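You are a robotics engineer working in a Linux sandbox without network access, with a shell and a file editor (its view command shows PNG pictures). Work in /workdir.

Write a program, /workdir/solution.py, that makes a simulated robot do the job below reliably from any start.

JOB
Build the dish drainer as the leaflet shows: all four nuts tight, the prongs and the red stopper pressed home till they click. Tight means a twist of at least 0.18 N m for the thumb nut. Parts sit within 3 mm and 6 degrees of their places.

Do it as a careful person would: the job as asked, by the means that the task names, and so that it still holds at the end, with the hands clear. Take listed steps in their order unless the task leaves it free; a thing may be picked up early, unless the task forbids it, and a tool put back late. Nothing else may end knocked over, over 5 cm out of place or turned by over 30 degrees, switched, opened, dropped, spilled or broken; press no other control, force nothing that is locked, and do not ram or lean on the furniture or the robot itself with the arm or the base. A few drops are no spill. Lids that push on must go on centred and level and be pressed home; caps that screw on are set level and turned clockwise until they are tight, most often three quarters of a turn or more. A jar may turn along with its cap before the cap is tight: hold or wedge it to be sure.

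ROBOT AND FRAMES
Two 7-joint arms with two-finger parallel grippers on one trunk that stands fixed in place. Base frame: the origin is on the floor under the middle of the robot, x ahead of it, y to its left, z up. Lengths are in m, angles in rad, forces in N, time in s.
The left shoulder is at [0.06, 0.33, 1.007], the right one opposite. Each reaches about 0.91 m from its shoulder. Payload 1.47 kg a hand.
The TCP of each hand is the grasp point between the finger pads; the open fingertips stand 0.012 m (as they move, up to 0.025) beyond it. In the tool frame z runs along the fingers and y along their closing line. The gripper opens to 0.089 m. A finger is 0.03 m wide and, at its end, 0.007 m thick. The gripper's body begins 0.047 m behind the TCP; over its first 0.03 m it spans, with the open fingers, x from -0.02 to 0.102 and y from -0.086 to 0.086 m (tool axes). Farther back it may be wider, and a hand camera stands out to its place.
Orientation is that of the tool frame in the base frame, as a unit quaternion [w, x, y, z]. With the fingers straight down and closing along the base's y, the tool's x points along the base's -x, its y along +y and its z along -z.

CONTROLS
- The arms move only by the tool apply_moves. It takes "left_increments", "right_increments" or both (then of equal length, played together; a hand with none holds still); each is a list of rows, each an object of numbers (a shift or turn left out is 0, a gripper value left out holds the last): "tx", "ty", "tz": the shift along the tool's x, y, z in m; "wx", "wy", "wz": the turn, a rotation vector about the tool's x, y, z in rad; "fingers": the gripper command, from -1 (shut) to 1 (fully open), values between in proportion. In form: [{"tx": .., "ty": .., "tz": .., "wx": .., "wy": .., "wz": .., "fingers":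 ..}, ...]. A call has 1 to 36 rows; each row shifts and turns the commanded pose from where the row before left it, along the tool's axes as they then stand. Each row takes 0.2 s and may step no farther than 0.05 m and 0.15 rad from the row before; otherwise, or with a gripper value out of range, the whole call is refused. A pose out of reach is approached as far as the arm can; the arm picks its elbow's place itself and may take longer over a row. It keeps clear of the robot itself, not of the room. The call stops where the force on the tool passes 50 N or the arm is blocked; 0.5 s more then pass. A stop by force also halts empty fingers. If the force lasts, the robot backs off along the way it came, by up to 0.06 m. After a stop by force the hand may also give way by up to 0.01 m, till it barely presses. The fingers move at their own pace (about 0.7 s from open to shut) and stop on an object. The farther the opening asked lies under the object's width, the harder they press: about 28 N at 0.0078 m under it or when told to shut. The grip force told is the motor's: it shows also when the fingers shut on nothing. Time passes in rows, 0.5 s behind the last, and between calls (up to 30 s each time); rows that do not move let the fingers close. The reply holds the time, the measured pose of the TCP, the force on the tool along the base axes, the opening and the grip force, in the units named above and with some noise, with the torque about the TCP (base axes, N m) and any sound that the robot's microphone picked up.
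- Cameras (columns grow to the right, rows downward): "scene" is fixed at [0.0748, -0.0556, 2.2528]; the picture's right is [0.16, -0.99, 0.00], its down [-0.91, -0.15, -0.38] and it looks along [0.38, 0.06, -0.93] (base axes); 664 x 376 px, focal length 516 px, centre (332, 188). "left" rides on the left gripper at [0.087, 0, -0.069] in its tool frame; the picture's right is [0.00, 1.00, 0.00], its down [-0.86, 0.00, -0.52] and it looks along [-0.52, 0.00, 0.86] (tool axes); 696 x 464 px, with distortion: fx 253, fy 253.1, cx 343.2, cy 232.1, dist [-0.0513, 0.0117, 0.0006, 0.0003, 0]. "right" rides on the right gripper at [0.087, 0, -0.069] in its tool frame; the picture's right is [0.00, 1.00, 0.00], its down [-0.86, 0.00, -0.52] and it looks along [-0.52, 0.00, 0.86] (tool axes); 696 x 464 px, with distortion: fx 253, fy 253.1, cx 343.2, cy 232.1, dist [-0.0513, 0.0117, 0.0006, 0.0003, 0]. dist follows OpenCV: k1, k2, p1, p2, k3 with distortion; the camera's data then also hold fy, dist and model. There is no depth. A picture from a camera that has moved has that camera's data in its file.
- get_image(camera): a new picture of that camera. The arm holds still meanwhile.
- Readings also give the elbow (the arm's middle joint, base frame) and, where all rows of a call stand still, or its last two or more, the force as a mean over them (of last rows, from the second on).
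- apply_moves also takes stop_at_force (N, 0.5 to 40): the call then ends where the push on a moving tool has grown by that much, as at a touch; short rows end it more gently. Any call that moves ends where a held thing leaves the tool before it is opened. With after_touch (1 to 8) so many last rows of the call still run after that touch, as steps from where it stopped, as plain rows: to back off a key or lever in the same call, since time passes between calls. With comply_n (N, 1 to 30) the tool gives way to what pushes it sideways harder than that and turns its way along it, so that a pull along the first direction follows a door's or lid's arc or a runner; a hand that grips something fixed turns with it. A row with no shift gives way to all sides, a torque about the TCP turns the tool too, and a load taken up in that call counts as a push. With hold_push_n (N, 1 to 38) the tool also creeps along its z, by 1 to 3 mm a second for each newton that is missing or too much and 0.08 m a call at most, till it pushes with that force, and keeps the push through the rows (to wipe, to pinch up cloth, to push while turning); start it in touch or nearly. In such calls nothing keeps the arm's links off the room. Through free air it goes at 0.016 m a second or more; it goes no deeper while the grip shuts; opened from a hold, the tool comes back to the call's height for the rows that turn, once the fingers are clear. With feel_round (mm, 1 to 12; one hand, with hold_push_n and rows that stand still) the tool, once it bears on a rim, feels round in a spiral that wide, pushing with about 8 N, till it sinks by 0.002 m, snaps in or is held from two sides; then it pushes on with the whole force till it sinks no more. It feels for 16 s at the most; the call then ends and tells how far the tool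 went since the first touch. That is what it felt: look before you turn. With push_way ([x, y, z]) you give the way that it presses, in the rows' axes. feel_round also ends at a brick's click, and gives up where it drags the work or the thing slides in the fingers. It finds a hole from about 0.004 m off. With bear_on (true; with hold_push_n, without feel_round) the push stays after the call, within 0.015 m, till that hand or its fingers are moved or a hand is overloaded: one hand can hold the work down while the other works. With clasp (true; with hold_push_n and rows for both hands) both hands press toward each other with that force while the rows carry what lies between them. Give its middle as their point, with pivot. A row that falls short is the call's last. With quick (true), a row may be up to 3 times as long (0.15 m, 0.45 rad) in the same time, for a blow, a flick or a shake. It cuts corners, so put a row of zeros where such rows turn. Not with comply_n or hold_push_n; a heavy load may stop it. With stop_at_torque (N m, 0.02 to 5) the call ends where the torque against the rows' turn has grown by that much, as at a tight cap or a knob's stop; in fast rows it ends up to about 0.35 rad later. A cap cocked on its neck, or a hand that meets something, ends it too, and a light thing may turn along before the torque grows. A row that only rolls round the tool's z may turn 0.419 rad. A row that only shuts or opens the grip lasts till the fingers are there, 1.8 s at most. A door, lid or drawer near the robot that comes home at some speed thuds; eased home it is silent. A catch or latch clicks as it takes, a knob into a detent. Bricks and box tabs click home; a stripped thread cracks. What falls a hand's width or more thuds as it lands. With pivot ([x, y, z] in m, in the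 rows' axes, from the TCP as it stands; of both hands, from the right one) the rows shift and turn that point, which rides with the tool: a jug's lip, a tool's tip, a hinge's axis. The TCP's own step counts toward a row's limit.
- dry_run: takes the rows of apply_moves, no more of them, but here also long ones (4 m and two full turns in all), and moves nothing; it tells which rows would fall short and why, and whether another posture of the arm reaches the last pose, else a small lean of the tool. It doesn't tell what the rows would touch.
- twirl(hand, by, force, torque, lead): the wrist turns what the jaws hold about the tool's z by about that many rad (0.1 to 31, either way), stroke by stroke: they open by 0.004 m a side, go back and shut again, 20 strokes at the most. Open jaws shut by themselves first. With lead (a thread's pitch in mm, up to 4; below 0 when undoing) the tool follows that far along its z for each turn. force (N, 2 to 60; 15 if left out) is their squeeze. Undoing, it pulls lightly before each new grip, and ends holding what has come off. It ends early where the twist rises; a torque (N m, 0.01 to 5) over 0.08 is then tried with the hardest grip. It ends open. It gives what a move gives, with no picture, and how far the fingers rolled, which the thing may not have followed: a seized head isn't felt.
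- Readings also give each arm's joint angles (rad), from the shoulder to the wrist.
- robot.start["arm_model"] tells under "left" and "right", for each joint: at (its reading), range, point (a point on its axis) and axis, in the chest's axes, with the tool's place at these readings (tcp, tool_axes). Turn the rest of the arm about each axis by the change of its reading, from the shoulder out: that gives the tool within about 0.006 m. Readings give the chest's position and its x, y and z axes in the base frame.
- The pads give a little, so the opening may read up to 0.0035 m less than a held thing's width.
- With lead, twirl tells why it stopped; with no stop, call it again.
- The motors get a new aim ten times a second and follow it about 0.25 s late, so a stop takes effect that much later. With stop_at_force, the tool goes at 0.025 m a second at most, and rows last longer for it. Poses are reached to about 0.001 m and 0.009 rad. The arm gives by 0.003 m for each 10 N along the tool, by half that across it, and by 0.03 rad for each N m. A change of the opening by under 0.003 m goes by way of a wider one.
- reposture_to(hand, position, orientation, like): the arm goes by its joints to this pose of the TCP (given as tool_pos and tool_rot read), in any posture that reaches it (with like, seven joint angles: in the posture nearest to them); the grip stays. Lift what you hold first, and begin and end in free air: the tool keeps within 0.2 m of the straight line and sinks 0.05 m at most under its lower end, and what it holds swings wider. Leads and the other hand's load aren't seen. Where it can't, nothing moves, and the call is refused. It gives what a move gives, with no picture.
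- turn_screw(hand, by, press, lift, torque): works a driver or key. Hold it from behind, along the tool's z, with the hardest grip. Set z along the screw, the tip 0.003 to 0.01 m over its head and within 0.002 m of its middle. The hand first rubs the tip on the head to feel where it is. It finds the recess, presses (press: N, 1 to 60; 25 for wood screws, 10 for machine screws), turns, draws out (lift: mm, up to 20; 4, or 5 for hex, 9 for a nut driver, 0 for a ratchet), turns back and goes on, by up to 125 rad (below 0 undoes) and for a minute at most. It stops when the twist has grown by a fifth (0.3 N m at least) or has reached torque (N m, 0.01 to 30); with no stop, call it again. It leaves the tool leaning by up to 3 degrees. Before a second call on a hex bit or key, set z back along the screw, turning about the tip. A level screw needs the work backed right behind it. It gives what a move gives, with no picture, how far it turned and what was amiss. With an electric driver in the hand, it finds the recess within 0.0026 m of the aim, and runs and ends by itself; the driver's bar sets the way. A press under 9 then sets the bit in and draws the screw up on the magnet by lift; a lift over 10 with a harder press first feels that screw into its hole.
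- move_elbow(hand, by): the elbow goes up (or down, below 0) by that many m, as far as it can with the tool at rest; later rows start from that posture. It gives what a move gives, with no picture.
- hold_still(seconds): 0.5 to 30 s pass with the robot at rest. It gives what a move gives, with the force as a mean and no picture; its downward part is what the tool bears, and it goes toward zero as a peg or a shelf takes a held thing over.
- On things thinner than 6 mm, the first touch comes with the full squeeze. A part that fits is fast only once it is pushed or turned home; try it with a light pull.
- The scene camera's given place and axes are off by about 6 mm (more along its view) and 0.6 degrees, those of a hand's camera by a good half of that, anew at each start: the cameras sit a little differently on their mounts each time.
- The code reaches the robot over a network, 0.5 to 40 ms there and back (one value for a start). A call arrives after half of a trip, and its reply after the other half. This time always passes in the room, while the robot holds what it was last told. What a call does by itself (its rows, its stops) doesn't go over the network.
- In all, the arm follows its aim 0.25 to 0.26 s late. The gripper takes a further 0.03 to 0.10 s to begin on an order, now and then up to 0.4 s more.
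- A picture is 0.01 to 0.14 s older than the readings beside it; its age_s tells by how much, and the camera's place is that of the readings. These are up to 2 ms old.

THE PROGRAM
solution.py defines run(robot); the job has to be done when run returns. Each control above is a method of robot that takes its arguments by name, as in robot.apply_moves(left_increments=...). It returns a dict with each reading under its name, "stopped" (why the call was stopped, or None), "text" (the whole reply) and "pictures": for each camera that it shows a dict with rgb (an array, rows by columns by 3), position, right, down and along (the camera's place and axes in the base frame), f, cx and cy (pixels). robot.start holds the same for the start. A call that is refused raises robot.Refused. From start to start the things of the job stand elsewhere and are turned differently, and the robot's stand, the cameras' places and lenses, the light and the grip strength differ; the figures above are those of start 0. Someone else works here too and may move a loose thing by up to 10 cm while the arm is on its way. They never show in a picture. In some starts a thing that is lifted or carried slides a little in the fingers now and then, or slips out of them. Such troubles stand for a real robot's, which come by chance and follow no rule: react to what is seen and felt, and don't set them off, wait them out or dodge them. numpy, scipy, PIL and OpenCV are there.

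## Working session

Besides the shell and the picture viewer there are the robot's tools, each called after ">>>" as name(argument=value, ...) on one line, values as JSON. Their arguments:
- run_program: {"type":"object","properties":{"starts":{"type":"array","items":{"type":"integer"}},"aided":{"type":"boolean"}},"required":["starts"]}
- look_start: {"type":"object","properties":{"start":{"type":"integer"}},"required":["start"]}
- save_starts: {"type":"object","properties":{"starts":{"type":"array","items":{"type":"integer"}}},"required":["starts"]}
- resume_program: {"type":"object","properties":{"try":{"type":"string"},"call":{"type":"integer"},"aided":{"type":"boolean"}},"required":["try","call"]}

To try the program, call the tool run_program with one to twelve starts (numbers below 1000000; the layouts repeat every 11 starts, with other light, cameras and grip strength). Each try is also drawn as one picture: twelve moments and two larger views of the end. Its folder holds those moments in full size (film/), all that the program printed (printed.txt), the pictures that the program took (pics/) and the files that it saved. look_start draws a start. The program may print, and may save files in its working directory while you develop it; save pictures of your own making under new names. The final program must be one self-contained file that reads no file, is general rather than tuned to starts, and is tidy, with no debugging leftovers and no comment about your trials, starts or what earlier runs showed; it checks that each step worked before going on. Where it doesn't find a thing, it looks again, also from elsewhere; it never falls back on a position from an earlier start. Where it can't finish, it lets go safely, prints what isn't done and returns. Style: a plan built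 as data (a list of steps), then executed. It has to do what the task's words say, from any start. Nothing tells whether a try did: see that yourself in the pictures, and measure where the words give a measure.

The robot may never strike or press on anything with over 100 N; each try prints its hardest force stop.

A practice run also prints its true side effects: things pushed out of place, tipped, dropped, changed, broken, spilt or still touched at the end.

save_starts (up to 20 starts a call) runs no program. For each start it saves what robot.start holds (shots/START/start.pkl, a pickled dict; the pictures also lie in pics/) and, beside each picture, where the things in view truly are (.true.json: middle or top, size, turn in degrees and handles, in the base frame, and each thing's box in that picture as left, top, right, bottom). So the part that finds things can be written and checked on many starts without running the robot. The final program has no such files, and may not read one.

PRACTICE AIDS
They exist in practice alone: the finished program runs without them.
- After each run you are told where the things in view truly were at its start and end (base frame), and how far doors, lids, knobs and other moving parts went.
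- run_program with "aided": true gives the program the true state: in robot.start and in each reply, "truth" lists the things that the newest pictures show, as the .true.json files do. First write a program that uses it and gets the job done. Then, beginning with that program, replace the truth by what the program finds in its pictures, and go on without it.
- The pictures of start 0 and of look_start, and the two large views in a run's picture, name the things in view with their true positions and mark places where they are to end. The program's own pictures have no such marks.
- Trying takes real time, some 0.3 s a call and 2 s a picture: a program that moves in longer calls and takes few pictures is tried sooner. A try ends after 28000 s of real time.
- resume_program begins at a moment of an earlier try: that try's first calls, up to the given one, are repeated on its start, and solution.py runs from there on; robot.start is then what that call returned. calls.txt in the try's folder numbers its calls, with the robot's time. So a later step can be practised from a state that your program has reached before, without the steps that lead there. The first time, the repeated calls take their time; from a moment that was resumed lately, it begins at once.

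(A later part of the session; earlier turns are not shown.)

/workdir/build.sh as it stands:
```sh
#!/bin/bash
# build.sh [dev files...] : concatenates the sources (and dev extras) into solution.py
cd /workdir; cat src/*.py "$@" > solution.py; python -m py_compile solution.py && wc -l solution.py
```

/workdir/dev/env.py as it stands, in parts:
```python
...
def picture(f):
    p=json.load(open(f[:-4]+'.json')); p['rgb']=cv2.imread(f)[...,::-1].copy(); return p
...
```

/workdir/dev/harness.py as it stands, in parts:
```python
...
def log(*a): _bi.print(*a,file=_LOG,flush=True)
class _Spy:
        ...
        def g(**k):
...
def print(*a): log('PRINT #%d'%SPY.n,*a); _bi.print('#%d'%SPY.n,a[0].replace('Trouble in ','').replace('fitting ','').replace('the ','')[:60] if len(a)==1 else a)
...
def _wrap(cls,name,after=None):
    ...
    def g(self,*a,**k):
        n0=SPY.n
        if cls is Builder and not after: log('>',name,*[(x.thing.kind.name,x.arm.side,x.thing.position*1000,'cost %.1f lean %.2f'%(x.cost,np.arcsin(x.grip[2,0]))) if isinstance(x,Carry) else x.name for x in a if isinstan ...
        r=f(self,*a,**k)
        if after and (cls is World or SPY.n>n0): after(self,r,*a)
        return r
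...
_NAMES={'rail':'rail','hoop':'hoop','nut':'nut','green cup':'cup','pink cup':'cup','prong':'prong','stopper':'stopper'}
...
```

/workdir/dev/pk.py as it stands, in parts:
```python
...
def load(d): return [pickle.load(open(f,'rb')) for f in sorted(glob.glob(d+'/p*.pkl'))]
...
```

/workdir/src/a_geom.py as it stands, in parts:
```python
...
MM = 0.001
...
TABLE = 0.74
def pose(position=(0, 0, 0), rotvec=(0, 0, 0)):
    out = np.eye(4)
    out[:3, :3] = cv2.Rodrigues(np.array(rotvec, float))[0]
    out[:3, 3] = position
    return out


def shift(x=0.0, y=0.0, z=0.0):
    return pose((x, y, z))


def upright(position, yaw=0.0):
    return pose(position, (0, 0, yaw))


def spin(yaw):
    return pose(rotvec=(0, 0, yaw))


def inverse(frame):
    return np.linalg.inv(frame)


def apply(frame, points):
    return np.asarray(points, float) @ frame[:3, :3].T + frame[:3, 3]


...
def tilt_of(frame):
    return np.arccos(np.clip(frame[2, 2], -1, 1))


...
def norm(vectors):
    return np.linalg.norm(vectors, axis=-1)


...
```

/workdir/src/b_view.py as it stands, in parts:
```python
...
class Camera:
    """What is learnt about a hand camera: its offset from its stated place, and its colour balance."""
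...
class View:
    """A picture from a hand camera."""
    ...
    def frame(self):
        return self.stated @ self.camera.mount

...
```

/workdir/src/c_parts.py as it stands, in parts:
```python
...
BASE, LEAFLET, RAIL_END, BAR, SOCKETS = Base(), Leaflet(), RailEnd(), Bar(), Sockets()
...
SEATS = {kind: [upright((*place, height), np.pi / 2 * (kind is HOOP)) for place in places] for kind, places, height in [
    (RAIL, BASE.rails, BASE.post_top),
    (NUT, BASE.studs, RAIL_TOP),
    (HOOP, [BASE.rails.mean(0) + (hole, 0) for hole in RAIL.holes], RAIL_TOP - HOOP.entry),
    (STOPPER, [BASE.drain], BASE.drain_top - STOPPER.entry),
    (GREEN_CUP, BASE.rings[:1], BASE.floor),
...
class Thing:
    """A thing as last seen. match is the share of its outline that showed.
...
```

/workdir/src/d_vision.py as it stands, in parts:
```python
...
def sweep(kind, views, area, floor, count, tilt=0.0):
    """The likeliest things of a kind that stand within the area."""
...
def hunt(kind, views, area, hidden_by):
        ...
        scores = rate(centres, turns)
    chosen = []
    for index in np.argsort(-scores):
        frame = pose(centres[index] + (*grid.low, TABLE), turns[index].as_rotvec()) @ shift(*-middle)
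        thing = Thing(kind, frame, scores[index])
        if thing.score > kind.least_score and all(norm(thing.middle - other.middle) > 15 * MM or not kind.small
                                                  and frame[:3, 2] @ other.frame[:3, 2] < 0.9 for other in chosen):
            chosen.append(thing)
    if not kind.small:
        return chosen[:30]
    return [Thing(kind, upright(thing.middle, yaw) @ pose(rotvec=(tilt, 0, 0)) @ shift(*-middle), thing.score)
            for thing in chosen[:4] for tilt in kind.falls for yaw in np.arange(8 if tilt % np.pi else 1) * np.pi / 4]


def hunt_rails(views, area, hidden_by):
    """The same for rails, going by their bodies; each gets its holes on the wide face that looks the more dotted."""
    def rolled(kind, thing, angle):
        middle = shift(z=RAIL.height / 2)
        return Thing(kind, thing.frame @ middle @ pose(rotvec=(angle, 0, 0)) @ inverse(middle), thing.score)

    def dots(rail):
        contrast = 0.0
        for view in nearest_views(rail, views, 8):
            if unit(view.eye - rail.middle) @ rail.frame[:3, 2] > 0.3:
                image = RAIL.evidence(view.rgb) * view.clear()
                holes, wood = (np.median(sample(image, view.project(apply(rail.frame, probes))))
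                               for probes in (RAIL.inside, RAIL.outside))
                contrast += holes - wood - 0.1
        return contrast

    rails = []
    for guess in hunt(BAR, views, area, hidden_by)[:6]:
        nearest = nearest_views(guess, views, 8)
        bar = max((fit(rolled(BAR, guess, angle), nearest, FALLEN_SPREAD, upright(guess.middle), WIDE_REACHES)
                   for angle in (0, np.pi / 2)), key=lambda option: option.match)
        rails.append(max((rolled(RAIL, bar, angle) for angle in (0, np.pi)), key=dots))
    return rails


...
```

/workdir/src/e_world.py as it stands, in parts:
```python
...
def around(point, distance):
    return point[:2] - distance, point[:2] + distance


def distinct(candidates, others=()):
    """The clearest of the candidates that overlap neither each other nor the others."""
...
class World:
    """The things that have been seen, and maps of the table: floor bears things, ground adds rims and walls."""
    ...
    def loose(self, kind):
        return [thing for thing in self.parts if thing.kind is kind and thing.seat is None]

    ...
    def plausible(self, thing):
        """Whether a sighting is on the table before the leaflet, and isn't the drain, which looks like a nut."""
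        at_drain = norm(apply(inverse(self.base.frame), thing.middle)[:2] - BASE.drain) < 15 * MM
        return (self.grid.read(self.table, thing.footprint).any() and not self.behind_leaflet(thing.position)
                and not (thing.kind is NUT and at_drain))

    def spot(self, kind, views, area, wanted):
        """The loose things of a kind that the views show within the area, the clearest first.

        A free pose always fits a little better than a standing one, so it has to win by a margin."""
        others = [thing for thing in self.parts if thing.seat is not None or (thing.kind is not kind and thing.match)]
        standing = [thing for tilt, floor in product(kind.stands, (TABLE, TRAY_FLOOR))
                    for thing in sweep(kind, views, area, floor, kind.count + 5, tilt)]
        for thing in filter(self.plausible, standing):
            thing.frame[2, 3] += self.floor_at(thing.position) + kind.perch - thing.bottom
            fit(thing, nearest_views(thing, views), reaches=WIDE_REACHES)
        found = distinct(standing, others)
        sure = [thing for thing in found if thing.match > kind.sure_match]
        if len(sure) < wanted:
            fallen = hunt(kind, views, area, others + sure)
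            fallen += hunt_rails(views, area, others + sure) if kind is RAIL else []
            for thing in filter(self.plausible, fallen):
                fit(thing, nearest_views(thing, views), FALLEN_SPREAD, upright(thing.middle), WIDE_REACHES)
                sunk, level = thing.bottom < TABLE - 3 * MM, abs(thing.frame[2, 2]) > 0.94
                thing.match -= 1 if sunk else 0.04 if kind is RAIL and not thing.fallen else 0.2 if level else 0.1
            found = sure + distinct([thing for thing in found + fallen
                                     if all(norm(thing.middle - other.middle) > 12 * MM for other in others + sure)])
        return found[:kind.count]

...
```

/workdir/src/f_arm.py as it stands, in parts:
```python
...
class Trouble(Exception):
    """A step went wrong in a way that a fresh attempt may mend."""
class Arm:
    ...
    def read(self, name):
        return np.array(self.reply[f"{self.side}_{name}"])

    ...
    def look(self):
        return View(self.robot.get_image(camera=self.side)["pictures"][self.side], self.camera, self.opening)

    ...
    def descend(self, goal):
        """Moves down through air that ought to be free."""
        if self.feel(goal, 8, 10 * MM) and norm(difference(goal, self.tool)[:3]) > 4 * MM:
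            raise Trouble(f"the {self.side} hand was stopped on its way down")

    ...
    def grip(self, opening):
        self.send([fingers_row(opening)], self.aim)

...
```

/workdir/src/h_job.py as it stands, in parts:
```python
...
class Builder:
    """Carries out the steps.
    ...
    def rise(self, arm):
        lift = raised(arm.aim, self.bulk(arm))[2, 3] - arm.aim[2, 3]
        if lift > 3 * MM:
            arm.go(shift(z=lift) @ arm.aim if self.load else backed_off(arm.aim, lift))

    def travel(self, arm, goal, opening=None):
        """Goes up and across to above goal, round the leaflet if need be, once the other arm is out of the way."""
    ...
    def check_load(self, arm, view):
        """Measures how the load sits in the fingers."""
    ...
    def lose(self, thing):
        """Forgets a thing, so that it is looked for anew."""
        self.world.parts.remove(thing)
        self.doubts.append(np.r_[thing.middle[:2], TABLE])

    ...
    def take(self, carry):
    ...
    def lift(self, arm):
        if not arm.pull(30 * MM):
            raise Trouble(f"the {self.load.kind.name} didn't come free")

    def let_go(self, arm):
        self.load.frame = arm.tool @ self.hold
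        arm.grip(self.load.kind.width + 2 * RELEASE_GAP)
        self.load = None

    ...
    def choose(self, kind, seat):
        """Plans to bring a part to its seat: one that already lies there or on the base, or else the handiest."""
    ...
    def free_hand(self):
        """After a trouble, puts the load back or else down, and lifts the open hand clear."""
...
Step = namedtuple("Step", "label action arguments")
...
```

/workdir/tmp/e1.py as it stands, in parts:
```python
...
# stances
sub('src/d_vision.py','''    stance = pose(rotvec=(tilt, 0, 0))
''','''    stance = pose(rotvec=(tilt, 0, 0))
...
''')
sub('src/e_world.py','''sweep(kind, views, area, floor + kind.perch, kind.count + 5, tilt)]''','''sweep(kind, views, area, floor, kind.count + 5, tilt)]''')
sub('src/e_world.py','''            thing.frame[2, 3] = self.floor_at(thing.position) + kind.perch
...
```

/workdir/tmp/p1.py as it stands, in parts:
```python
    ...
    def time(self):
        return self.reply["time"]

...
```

```bash
cd /workdir; python - <<'E'
import re
p='src/d_vision.py'; s=open(p).read()
old=s[s.index("    if not kind.small:\n        return chosen[:30]"):s.index("def hunt_rails")]
new='''    return chosen[:30]


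def tumbled(guesses, known):
    """Each way that a small thing can lie, at the likeliest of these guesses that aren't a known thing."""
    chosen = []
    for guess in sorted(guesses, key=lambda guess: -guess.score):
        if all(norm(guess.middle - other.middle) > 12 * MM for other in known + chosen):
            chosen.append(guess)
    return [Thing(guess.kind, upright(guess.middle, yaw) @ pose(rotvec=(tilt, 0, 0))
                  @ shift(*-guess.kind.inside.mean(0)), guess.score)
            for guess in chosen[:6] for tilt in guess.kind.falls
            for yaw in np.arange(8 if tilt % np.pi else 1) * np.pi / 4]


'''
s=s.replace(old,new)
s=s.replace('''    """The same for rails, going by their bodies; each gets its holes on the wide face that looks the more dotted."""''','''    """Hunts for rails by their bodies; each gets its holes on the wide face that looks the more dotted."""''')
open(p,'w').write(s)
p='src/e_world.py'; s=open(p).read()
s=s.replace('''                    for thing in sweep(kind, views, area, floor, kind.count + 5, tilt)]
        for thing in filter(self.plausible, standing):''','''                    for thing in sweep(kind, views, area, floor, kind.count + 5, tilt) if self.plausible(thing)]
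        for thing in standing:''')
s=s.replace('''            for thing in filter(self.plausible, fallen):
''','''            fallen = list(filter(self.plausible, fallen))
            fallen = tumbled(standing + fallen, others + sure) if kind.small else fallen
            for thing in fallen:
''')
open(p,'w').write(s)
E
diff -r bak/c13 src; cd dev; cat > t51.py <<'E'
from env import *
run='040_start249'
bf,lf,maps,cc=pickle.load(open('c249.pkl','rb'))
W=World(); W.table,W.floor,W.ground=maps; W.base=Thing(BASE,bf); W.leaflet=Thing(LEAFLET,lf)
for k,ss in ((RAIL,SEATS[RAIL]),(NUT,SEATS[NUT][:3])):
    for s in ss: t=Thing(k,bf@s); t.seat=s; t.match=1; W.parts.append(t)
c=Camera(); c.mount,c.balance=cc[0]
def show(t): print('  ',t.middle*1000,'axis',t.frame[:3,2],'m %.2f s %.2f bottom %.1f'%(t.match,t.score,t.bottom*1000))
for ns,r in (((710,718,725,733,739,745,749),.3),((761,767,773,779),.15),((850,856,863,869,874),.15),((894,899,905,912,919,925,931,939),.3),((952,958,964,970,975),.15),((995,1000,1007,1014,1021,1027,1033,1040),.3),((1096,1102,1109,1116,1123,1129,1135,1142),.3),((1154,1160,1167,1172,1179),.15),((1238,1244,1251,1257,1262),.15),((1339,1345,1351,1357,1362),.15)):
    vs=[View(picture(f'/workdir/runs/{run}/pics/{n}_left.png'),c,0.0887) for n in ns]
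    t0=time.time(); f=W.spot(NUT,vs,around(np.array([0.3,0.3]),r),1); print(ns[0],'%.1fs'%(time.time()-t0))
    for t in f: show(t)
E
python t51.py
```

```text
diff -r bak/c13/d_vision.py src/d_vision.py
172,175c172,184
<     if not kind.small:
<         return chosen[:30]
<     return [Thing(kind, upright(thing.middle, yaw) @ pose(rotvec=(tilt, 0, 0)) @ shift(*-middle), thing.score)
<             for thing in chosen[:4] for tilt in kind.falls for yaw in np.arange(8 if tilt % np.pi else 1) * np.pi / 4]
---
>     return chosen[:30]
> 
> 
> def tumbled(guesses, known):
>     """Each way that a small thing can lie, at the likeliest of these guesses that aren't a known thing."""
>     chosen = []
>     for guess in sorted(guesses, key=lambda guess: -guess.score):
>         if all(norm(guess.middle - other.middle) > 12 * MM for other in known + chosen):
>             chosen.append(guess)
>     return [Thing(guess.kind, upright(guess.middle, yaw) @ pose(rotvec=(tilt, 0, 0))
>                   @ shift(*-guess.kind.inside.mean(0)), guess.score)
>             for guess in chosen[:6] for tilt in guess.kind.falls
>             for yaw in np.arange(8 if tilt % np.pi else 1) * np.pi / 4]
179c188
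<     """The same for rails, going by their bodies; each gets its holes on the wide face that looks the more dotted."""
---
>     """Hunts for rails by their bodies; each gets its holes on the wide face that looks the more dotted."""
diff -r bak/c13/e_world.py src/e_world.py
145,146c145,146
<                     for thing in sweep(kind, views, area, floor, kind.count + 5, tilt)]
<         for thing in filter(self.plausible, standing):
---
>                     for thing in sweep(kind, views, area, floor, kind.count + 5, tilt) if self.plausible(thing)]
>         for thing in standing:
154c154,156
<             for thing in filter(self.plausible, fallen):
---
>             fallen = list(filter(self.plausible, fallen))
>             fallen = tumbled(standing + fallen, others + sure) if kind.small else fallen
>             for thing in fallen:
710 1.8s
   [270.8 182.2 746.8] axis [ 0. -0. -1.] m 0.94 s 0.81 bottom 740.0
761 1.2s
   [270.54 182.12 746.8 ] axis [-0. -0. -1.] m 0.83 s 0.81 bottom 740.0
850 8.2s
   [311.97 319.47 756.42] axis [-0.01  1.    0.  ] m 0.68 s 0.90 bottom 743.7
   [189.05 235.85 749.2 ] axis [0. 0. 1.] m 0.51 s 0.33 bottom 740.0
   [188.99 278.68 749.2 ] axis [0. 0. 1.] m 0.51 s 0.33 bottom 740.0
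894 11.8s
   [312.06 322.28 756.61] axis [0.01 1.   0.  ] m 0.67 s 0.76 bottom 743.9
   [212.72 500.   846.23] axis [-0.04 -1.    0.03] m 0.65 s 0.96 bottom 833.4
   [222.2  482.87 848.05] axis [-0.02  1.   -0.01] m 0.54 s 0.93 bottom 835.3
952 8.3s
   [312.54 322.5  756.31] axis [-0.  1. -0.] m 0.61 s 0.89 bottom 743.6
   [189.15 183.31 749.2 ] axis [0. 0. 1.] m 0.53 s 0.30 bottom 740.0
995 11.2s
   [311.86 325.63 756.72] axis [-0.01  1.    0.  ] m 0.65 s 0.76 bottom 744.0
   [189.31 210.43 749.2 ] axis [0. 0. 1.] m 0.53 s 0.33 bottom 740.0
   [189.52 229.47 749.2 ] axis [0. 0. 1.] m 0.50 s 0.34 bottom 740.0
1096 11.9s
   [311.92 329.5  756.43] axis [0.01 1.   0.01] m 0.65 s 0.77 bottom 743.7
   [214.72 504.21 845.03] axis [-0.03  1.    0.01] m 0.57 s 0.95 bottom 832.3
   [189.93 231.24 749.2 ] axis [0. 0. 1.] m 0.51 s 0.34 bottom 740.0
1154 6.8s
   [312.86 329.52 756.29] axis [0.02 1.   0.01] m 0.71 s 0.88 bottom 743.5
1238 9.0s
   [312.28 329.45 756.3 ] axis [0.01 1.   0.  ] m 0.68 s 0.90 bottom 743.6
   [188.75 171.82 749.2 ] axis [0. 0. 1.] m 0.53 s 0.29 bottom 740.0
   [188.88 199.61 749.2 ] axis [0. 0. 1.] m 0.51 s 0.31 bottom 740.0
1339 8.8s
   [312.78 333.8  756.43] axis [ 0.01  1.   -0.01] m 0.67 s 0.90 bottom 743.7
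```

```bash
cd /workdir; python - <<'E'
p='src/e_world.py'; s=open(p).read()
old=s[s.index("                sunk, level = thing.bottom"):s.index("            found = sure + distinct(")]
new='''                rests = -3 * MM < thing.bottom - TABLE < (BASE.stud_top if kind.small else np.inf)
                margin = 0.04 if kind is RAIL and not thing.fallen else 0.2 if abs(thing.frame[2, 2]) > 0.94 else 0.1
                thing.match -= margin if rests else 1
'''
s=s.replace(old,new); open(p,'w').write(s)
E
sed -n '/def spot/,/return found/p' src/e_world.py
cat > dev/x10.py <<'E'
_ap=assembly_plan; DONE=[]
LAY={1:(0.699,-0.097),2:(0.535,0.057),3:(0.484,-0.002),4:(0.682,0.021),5:(0.562,0.059),6:(0.635,-0.038),7:(0.448,0.062),8:(0.593,0.051),9:(0.678,0.055),10:(0.647,0.001)}
for _n in ('approach','make_way','move_aside'): _wrap(Builder,_n)
def _tr(name): log('  TRUE',[(t['centre'],t['yaw'],t['tilt']) for t in SPY.truth if name in t['name'] and 'centre' in t])
_ga=Builder.gather
def _g2(B,kind):
    r=_ga(B,kind); log('  GATHER',[((t.middle*1000).round().tolist(),round(np.degrees(tilt_of(t.frame))),round(t.match,2)) for t in r]); _tr(_NAMES[kind.name]); return r
Builder.gather=_g2
def drop(B,kind,where,tilt,yaw,height):
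    if DONE: return
    W=B.world; c=B.choose(kind,SEATS[kind][-1] if kind is RAIL else SEATS[kind][2]); B.take(c); B.lift(c.arm); DONE.append(1)
    place=upright(apply(W.base.frame,(*where,height)),0)
    tool=c.target@inverse(B.hold); mid=apply(c.target,kind.inside.mean(0))
    tool=shift(*place[:3,3])@spin(yaw)@pose(rotvec=tool[:3,1]*tilt)@shift(*-mid)@tool
    B.travel(c.arm,tool); c.arm.descend(tool); t=B.load; B.let_go(c.arm); c.arm.grip(0.06); B.rise(c.arm); B.lose(t)
    global KEEP
    KEEP=[o for o in W.loose(kind)]
    raise Trouble('forced')
KEEP=[]
def again(B,kind):
    W=B.world; seat=SEATS[kind][2]; g=Builder.gather
    Builder.gather=lambda B,k:[t for t in g(B,k) if all(t is not o for o in KEEP)]
    try: c=B.choose(kind,seat)
    finally: Builder.gather=g
    B.take(c); B.lift(c.arm); B.rise(c.arm); B.check_load(c.arm,c.arm.look()); _tr(_NAMES[kind.name]); B.free_hand()
def assembly_plan():
    b=[t for t in SPY.start['truth'] if t['name']=='drainer base'][0]['centre']
    lay=min(LAY,key=lambda k:norm(np.subtract(LAY[k],b[:2]))); p=_ap()
    T={7:(NUT,(-0.13,-0.16),-1.0,0,0.07),2:(NUT,(-0.10,-0.05),-0.9,0,0.12),3:(NUT,(-0.17,0.0),0.0,0,0.13),5:(NUT,(0.10,-0.04),0.0,0,0.13),8:(RAIL,(-0.10,-0.03),0.0,0.3,0.13),6:(RAIL,(-0.2,0.0),0.1,-0.4,0.13)}
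    return p[:2]+[Step('force',drop,T[lay])]+([Step('again',again,T[lay][:1])] if T[lay][0] is NUT else p[2:4])+p[-1:]
ATTEMPTS=3
E
./build.sh dev/harness.py dev/x10.py
```

```text
    def spot(self, kind, views, area, wanted):
        """The loose things of a kind that the views show within the area, the clearest first.

        A free pose always fits a little better than a standing one, so it has to win by a margin."""
        others = [thing for thing in self.parts if thing.seat is not None or (thing.kind is not kind and thing.match)]
        standing = [thing for tilt, floor in product(kind.stands, (TABLE, TRAY_FLOOR))
                    for thing in sweep(kind, views, area, floor, kind.count + 5, tilt) if self.plausible(thing)]
        for thing in standing:
            thing.frame[2, 3] += self.floor_at(thing.position) + kind.perch - thing.bottom
            fit(thing, nearest_views(thing, views), reaches=WIDE_REACHES)
        found = distinct(standing, others)
        sure = [thing for thing in found if thing.match > kind.sure_match]
        if len(sure) < wanted:
            fallen = hunt(kind, views, area, others + sure)
            fallen += hunt_rails(views, area, others + sure) if kind is RAIL else []
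            fallen = list(filter(self.plausible, fallen))
            fallen = tumbled(standing + fallen, others + sure) if kind.small else fallen
            for thing in fallen:
                fit(thing, nearest_views(thing, views), FALLEN_SPREAD, upright(thing.middle), WIDE_REACHES)
                rests = -3 * MM < thing.bottom - TABLE < (BASE.stud_top if kind.small else np.inf)
                margin = 0.04 if kind is RAIL and not thing.fallen else 0.2 if abs(thing.frame[2, 2]) > 0.94 else 0.1
                thing.match -= margin if rests else 1
            found = sure + distinct([thing for thing in found + fallen
                                     if all(norm(thing.middle - other.middle) > 12 * MM for other in others + sure)])
        return found[:kind.count]
2188 solution.py
```

>>> run_program(starts=[249,244,245,247,250,248], aided=true)

```text
start 249: the program ran to its end; ended at 482 s after 275 calls; force stops 0; side effects: none; picture: runs/041_start249/film.png
truly, at the start (base frame, m): drainer base middle [0.448, 0.062, 0.764], turned -89.0 degrees; beech rail middle [0.395, 0.3, 0.752], turned 0.0 degrees; beech rail middle [0.395, 0.355, 0.752], turned 0.0 degrees; plate hoop middle [0.47, -0.167, 0.791], turned -90.0 degrees; plate hoop middle [0.47, -0.205, 0.791], turned -90.0 degrees; plate hoop middle [0.47, -0.243, 0.791], turned -90.0 degrees; plate hoop middle [0.47, -0.281, 0.791], turned -90.0 degrees; plate hoop middle [0.47, -0.319, 0.791], turned -90.0 degrees; plate hoop middle [0.47, -0.357, 0.791], turned -90.0 degrees; cutlery cup middle [0.529, -0.443, 0.784], turned 177.0 degrees; cutlery cup middle [0.352, -0.269, 0.788], turned -169.0 degrees; thumb nut middle [0.363, 0.413, 0.752], turned -44.0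 degrees; thumb nut middle [0.675, 0.434, 0.748], turned 108.0 degrees; thumb nut middle [0.21, 0.205, 0.748], turned -88.0 degrees; thumb nut middle [0.266, 0.582, 0.748], turned -57.0 degrees; glass prong middle [0.219, 0.353, 0.783], turned -17.0 degrees
truly, at the end (base frame, m): drainer base middle [0.448, 0.062, 0.764], turned -89.0 degrees; beech rail middle [0.59, 0.378, 0.748], turned 90.0 degrees; beech rail middle [0.395, 0.355, 0.752], turned 0.0 degrees; plate hoop middle [0.47, -0.167, 0.791], turned -90.0 degrees; plate hoop middle [0.47, -0.205, 0.791], turned -90.0 degrees; plate hoop middle [0.47, -0.243, 0.791], turned -90.0 degrees; plate hoop middle [0.47, -0.281, 0.791], turned -90.0 degrees; plate hoop middle [0.47, -0.319, 0.791], turned -90.0 degrees; plate hoop middle [0.47, -0.357, 0.791], turned -90.0 degrees; cutlery cup middle [0.529, -0.443, 0.784], turned 177.0 degrees; cutlery cup middle [0.352, -0.269, 0.788], turned -169.0 degrees; thumb nut middle [0.363, 0.413, 0.752], turned -44.0 degrees; thumb nut middle [0.675, 0.434, 0.748], turned 108.0 degrees; thumb nut middle [0.249, -0.022, 0.748], turned -73.0 degrees; thumb nut middle [0.306, 0.174, 0.748], turned -93.0 degrees; glass prong middle [0.219, 0.353, 0.783], turned -17.0 degrees
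#142 force: forced
#273 again: no hand can bring a nut to its place
#273 again: no hand can bring a nut to its place
#273 again: no hand can bring a nut to its place
#275 Not done: again, taking hands away

start 244: the program ran to its end; ended at 503 s after 275 calls; force stops 0; side effects: none; picture: runs/041_start244/film.png
truly, at the start (base frame, m): drainer base middle [0.535, 0.057, 0.764], turned -93.0 degrees; beech rail middle [0.545, 0.3, 0.752], turned 0.0 degrees; beech rail middle [0.545, 0.355, 0.752], turned 0.0 degrees; plate hoop middle [0.62, -0.166, 0.791], turned -90.0 degrees; plate hoop middle [0.62, -0.205, 0.791], turned -90.0 degrees; plate hoop middle [0.62, -0.243, 0.791], turned -90.0 degrees; plate hoop middle [0.62, -0.281, 0.791], turned -90.0 degrees; plate hoop middle [0.62, -0.318, 0.791], turned -90.0 degrees; plate hoop middle [0.62, -0.356, 0.791], turned -90.0 degrees; cutlery cup middle [0.544, -0.461, 0.784], turned -151.0 degrees; cutlery cup middle [0.854, -0.268, 0.784], turned -172.0 degrees; thumb nut middle [0.467, 0.468, 0.752], turned 51.0 degrees; thumb nut middle [0.738, 0.289, 0.748], turned -149.0 degrees; thumb nut middle [0.804, 0.437, 0.748], turned -145.0 degrees; thumb nut middle [0.518, 0.491, 0.752], turned 72.0 degrees; glass prong middle [0.369, 0.266, 0.783], turned 130.0 degrees
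truly, at the end (base frame, m): drainer base middle [0.535, 0.057, 0.764], turned -93.0 degrees; beech rail middle [0.711, 0.12, 0.748], turned 90.0 degrees; beech rail middle [0.545, 0.355, 0.752], turned 0.0 degrees; plate hoop middle [0.62, -0.166, 0.791], turned -90.0 degrees; plate hoop middle [0.62, -0.205, 0.791], turned -90.0 degrees; plate hoop middle [0.62, -0.243, 0.791], turned -90.0 degrees; plate hoop middle [0.62, -0.281, 0.791], turned -90.0 degrees; plate hoop middle [0.62, -0.318, 0.791], turned -90.0 degrees; plate hoop middle [0.62, -0.356, 0.791], turned -90.0 degrees; cutlery cup middle [0.544, -0.461, 0.784], turned -151.0 degrees; cutlery cup middle [0.854, -0.268, 0.784], turned -172.0 degrees; thumb nut middle [0.443, 0.133, 0.756], turned -79.0 degrees; thumb nut middle [0.738, 0.289, 0.748], turned -149.0 degrees; thumb nut middle [0.804, 0.437, 0.748], turned -145.0 degrees; thumb nut middle [0.518, 0.491, 0.752], turned 72.0 degrees; glass prong middle [0.43, 0.418, 0.787], turned 160.0 degrees
#151 force: forced
#272 again: no hand can bring a nut to its place
#272 again: no hand can bring a nut to its place
#272 again: no hand can bring a nut to its place
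#275 Not done: again, taking hands away

start 245: the program ran to its end; ended at 393 s after 258 calls; force stops 0; side effects: none; picture: runs/041_start245/film.png
truly, at the start (base frame, m): drainer base middle [0.484, -0.002, 0.764], turned 6.0 degrees; beech rail middle [0.495, 0.2, 0.752], turned 0.0 degrees; beech rail middle [0.495, 0.255, 0.752], turned 0.0 degrees; plate hoop middle [0.59, -0.26, 0.791], turned -93.0 degrees; plate hoop middle [0.588, -0.298, 0.791], turned -93.0 degrees; plate hoop middle [0.586, -0.336, 0.791], turned -93.0 degrees; plate hoop middle [0.585, -0.374, 0.791], turned -93.0 degrees; plate hoop middle [0.583, -0.412, 0.791], turned -93.0 degrees; plate hoop middle [0.581, -0.45, 0.791], turned -93.0 degrees; cutlery cup middle [0.475, -0.344, 0.788], turned 178.0 degrees; cutlery cup middle [0.548, -0.562, 0.784], turned 170.0 degrees; thumb nut middle [0.525, 0.473, 0.748], turned 13.0 degrees; thumb nut middle [0.663, 0.397, 0.748], turned 151.0 degrees; thumb nut middle [0.367, 0.312, 0.752], turned 84.0 degrees; thumb nut middle [0.501, 0.385, 0.752], turned -142.0 degrees; glass prong middle [0.628, 0.3, 0.787], turned 91.0 degrees
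truly, at the end (base frame, m): drainer base middle [0.484, -0.002, 0.764], turned 6.0 degrees; beech rail middle [0.495, 0.2, 0.752], turned 0.0 degrees; beech rail middle [0.495, 0.255, 0.752], turned 0.0 degrees; plate hoop middle [0.59, -0.26, 0.791], turned -93.0 degrees; plate hoop middle [0.588, -0.298, 0.791], turned -93.0 degrees; plate hoop middle [0.586, -0.336, 0.791], turned -93.0 degrees; plate hoop middle [0.585, -0.374, 0.791], turned -93.0 degrees; plate hoop middle [0.583, -0.412, 0.791], turned -93.0 degrees; plate hoop middle [0.581, -0.45, 0.791], turned -93.0 degrees; cutlery cup middle [0.475, -0.344, 0.788], turned 178.0 degrees; cutlery cup middle [0.548, -0.562, 0.784], turned 170.0 degrees; thumb nut middle [0.663, 0.397, 0.748], turned 151.0 degrees; thumb nut middle [0.367, 0.312, 0.752], turned 84.0 degrees; thumb nut middle [0.501, 0.385, 0.752], turned -142.0 degrees; glass prong middle [0.628, 0.3, 0.787], turned 91.0 degrees; glass prong middle [0.776, 0.278, 0.783], turned -74.0 degrees
#154 force: forced
#224 again: nut isn't where it was
#254 again: no loose nut was found
#254 again: no loose nut was found
#258 Not done: again, taking hands away

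start 247: the program ran to its end; ended at 506 s after 310 calls; force stops 0; side effects: none; picture: runs/041_start247/film.png
truly, at the start (base frame, m): drainer base middle [0.562, 0.059, 0.764], turned -87.0 degrees; beech rail middle [0.545, 0.3, 0.752], turned 0.0 degrees; beech rail middle [0.545, 0.355, 0.752], turned 0.0 degrees; plate hoop middle [0.62, -0.166, 0.791], turned -90.0 degrees; plate hoop middle [0.62, -0.205, 0.791], turned -90.0 degrees; plate hoop middle [0.62, -0.243, 0.791], turned -90.0 degrees; plate hoop middle [0.62, -0.281, 0.791], turned -90.0 degrees; plate hoop middle [0.62, -0.318, 0.791], turned -90.0 degrees; plate hoop middle [0.62, -0.356, 0.791], turned -90.0 degrees; cutlery cup middle [0.589, -0.459, 0.784], turned 168.0 degrees; cutlery cup middle [0.388, 0.136, 0.784], turned 90.0 degrees; thumb nut middle [0.527, 0.591, 0.748], turned 121.0 degrees; thumb nut middle [0.769, 0.349, 0.748], turned 48.0 degrees; thumb nut middle [0.629, 0.454, 0.752], turned -36.0 degrees; thumb nut middle [0.664, 0.403, 0.752], turned 151.0 degrees; glass prong middle [0.474, 0.586, 0.783], turned 65.0 degrees
truly, at the end (base frame, m): drainer base middle [0.562, 0.059, 0.764], turned -87.0 degrees; beech rail middle [0.545, 0.3, 0.752], turned 0.0 degrees; beech rail middle [0.545, 0.355, 0.752], turned 0.0 degrees; plate hoop middle [0.62, -0.166, 0.791], turned -90.0 degrees; plate hoop middle [0.62, -0.204, 0.791], turned -90.0 degrees; plate hoop middle [0.62, -0.242, 0.791], turned -90.0 degrees; plate hoop middle [0.62, -0.28, 0.791], turned -90.0 degrees; plate hoop middle [0.62, -0.318, 0.791], turned -90.0 degrees; plate hoop middle [0.62, -0.356, 0.791], turned -90.0 degrees; cutlery cup middle [0.589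, -0.459, 0.784], turned 168.0 degrees; cutlery cup middle [0.388, 0.136, 0.784], turned 90.0 degrees; thumb nut middle [0.527, 0.591, 0.748], turned 121.0 degrees; thumb nut middle [0.769, 0.349, 0.748], turned 48.0 degrees; thumb nut middle [0.451, -0.257, 0.752], turned 98.0 degrees; thumb nut middle [0.664, 0.403, 0.752], turned 151.0 degrees; glass prong middle [0.474, 0.586, 0.783], turned 65.0 degrees
#147 force: forced
#310 The dish drainer is built.

start 250: the program ran to its end; ended at 312 s after 201 calls; force stops 0; side effects: none; picture: runs/041_start250/film.png
truly, at the start (base frame, m): drainer base middle [0.593, 0.051, 0.764], turned -89.0 degrees; beech rail middle [0.545, 0.3, 0.752], turned 0.0 degrees; beech rail middle [0.545, 0.355, 0.752], turned 0.0 degrees; plate hoop middle [0.62, -0.166, 0.791], turned -90.0 degrees; plate hoop middle [0.62, -0.205, 0.791], turned -90.0 degrees; plate hoop middle [0.62, -0.243, 0.791], turned -90.0 degrees; plate hoop middle [0.62, -0.281, 0.791], turned -90.0 degrees; plate hoop middle [0.62, -0.318, 0.791], turned -90.0 degrees; plate hoop middle [0.62, -0.356, 0.791], turned -90.0 degrees; cutlery cup middle [0.398, 0.049, 0.784], turned -14.0 degrees; cutlery cup middle [0.584, -0.438, 0.784], turned -67.0 degrees; thumb nut middle [0.375, 0.33, 0.748], turned 71.0 degrees; thumb nut middle [0.504, 0.445, 0.752], turned -54.0 degrees; thumb nut middle [0.417, 0.161, 0.748], turned -75.0 degrees; thumb nut middle [0.596, 0.576, 0.748], turned 51.0 degrees; glass prong middle [0.569, 0.485, 0.787], turned -4.0 degrees
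truly, at the end (base frame, m): drainer base middle [0.593, 0.051, 0.764], turned -89.0 degrees; beech rail middle [0.565, 0.087, 0.768], turned -89.0 degrees; beech rail middle [0.675, 0.089, 0.768], turned -89.0 degrees; plate hoop middle [0.62, -0.166, 0.791], turned -90.0 degrees; plate hoop middle [0.62, -0.205, 0.791], turned -90.0 degrees; plate hoop middle [0.62, -0.243, 0.791], turned -90.0 degrees; plate hoop middle [0.62, -0.281, 0.791], turned -90.0 degrees; plate hoop middle [0.62, -0.318, 0.791], turned -90.0 degrees; plate hoop middle [0.62, -0.356, 0.791], turned -90.0 degrees; cutlery cup middle [0.398, 0.049, 0.784], turned -14.0 degrees; cutlery cup middle [0.584, -0.438, 0.784], turned -67.0 degrees; thumb nut middle [0.375, 0.33, 0.748], turned 71.0 degrees; thumb nut middle [0.504, 0.445, 0.752], turned -54.0 degrees; thumb nut middle [0.417, 0.161, 0.748], turned -75.0 degrees; thumb nut middle [0.596, 0.576, 0.748], turned 51.0 degrees; glass prong middle [0.569, 0.485, 0.787], turned -4.0 degrees
#127 force: forced
#201 The dish drainer is built.

start 248: the program ran to its end; ended at 381 s after 248 calls; force stops 0; side effects: none; picture: runs/041_start248/film.png
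truly, at the start (base frame, m): drainer base middle [0.635, -0.038, 0.764], turned -87.0 degrees; beech rail middle [0.595, 0.2, 0.752], turned 0.0 degrees; beech rail middle [0.595, 0.255, 0.752], turned 0.0 degrees; plate hoop middle [0.67, -0.266, 0.791], turned -90.0 degrees; plate hoop middle [0.67, -0.304, 0.791], turned -90.0 degrees; plate hoop middle [0.67, -0.343, 0.791], turned -90.0 degrees; plate hoop middle [0.67, -0.381, 0.791], turned -90.0 degrees; plate hoop middle [0.67, -0.418, 0.791], turned -90.0 degrees; plate hoop middle [0.67, -0.456, 0.791], turned -90.0 degrees; cutlery cup middle [0.554, -0.279, 0.788], turned 8.0 degrees; cutlery cup middle [0.447, -0.128, 0.784], turned 4.0 degrees; thumb nut middle [0.64, 0.463, 0.748], turned 127.0 degrees; thumb nut middle [0.478, 0.337, 0.752], turned 110.0 degrees; thumb nut middle [0.808, 0.345, 0.748], turned 177.0 degrees; thumb nut middle [0.491, 0.388, 0.752], turned 115.0 degrees; glass prong middle [0.628, 0.321, 0.787], turned -178.0 degrees
truly, at the end (base frame, m): drainer base middle [0.6, -0.037, 0.764], turned -87.0 degrees; beech rail middle [0.68, 0.002, 0.768], turned -87.0 degrees; beech rail middle [0.571, -0.003, 0.768], turned -87.0 degrees; plate hoop middle [0.67, -0.266, 0.791], turned -90.0 degrees; plate hoop middle [0.67, -0.304, 0.791], turned -90.0 degrees; plate hoop middle [0.67, -0.343, 0.791], turned -90.0 degrees; plate hoop middle [0.67, -0.381, 0.791], turned -90.0 degrees; plate hoop middle [0.67, -0.418, 0.791], turned -90.0 degrees; plate hoop middle [0.67, -0.456, 0.791], turned -90.0 degrees; cutlery cup middle [0.554, -0.279, 0.788], turned 8.0 degrees; cutlery cup middle [0.509, -0.34, 0.788], turned -10.0 degrees; thumb nut middle [0.478, 0.337, 0.752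], turned 110.0 degrees; thumb nut middle [0.808, 0.345, 0.748], turned 177.0 degrees; thumb nut middle [0.491, 0.388, 0.752], turned 115.0 degrees; glass prong middle [0.628, 0.321, 0.787], turned -178.0 degrees; glass prong middle [0.706, 0.361, 0.787], turned -45.0 degrees
#165 force: forced
#248 The dish drainer is built.
```

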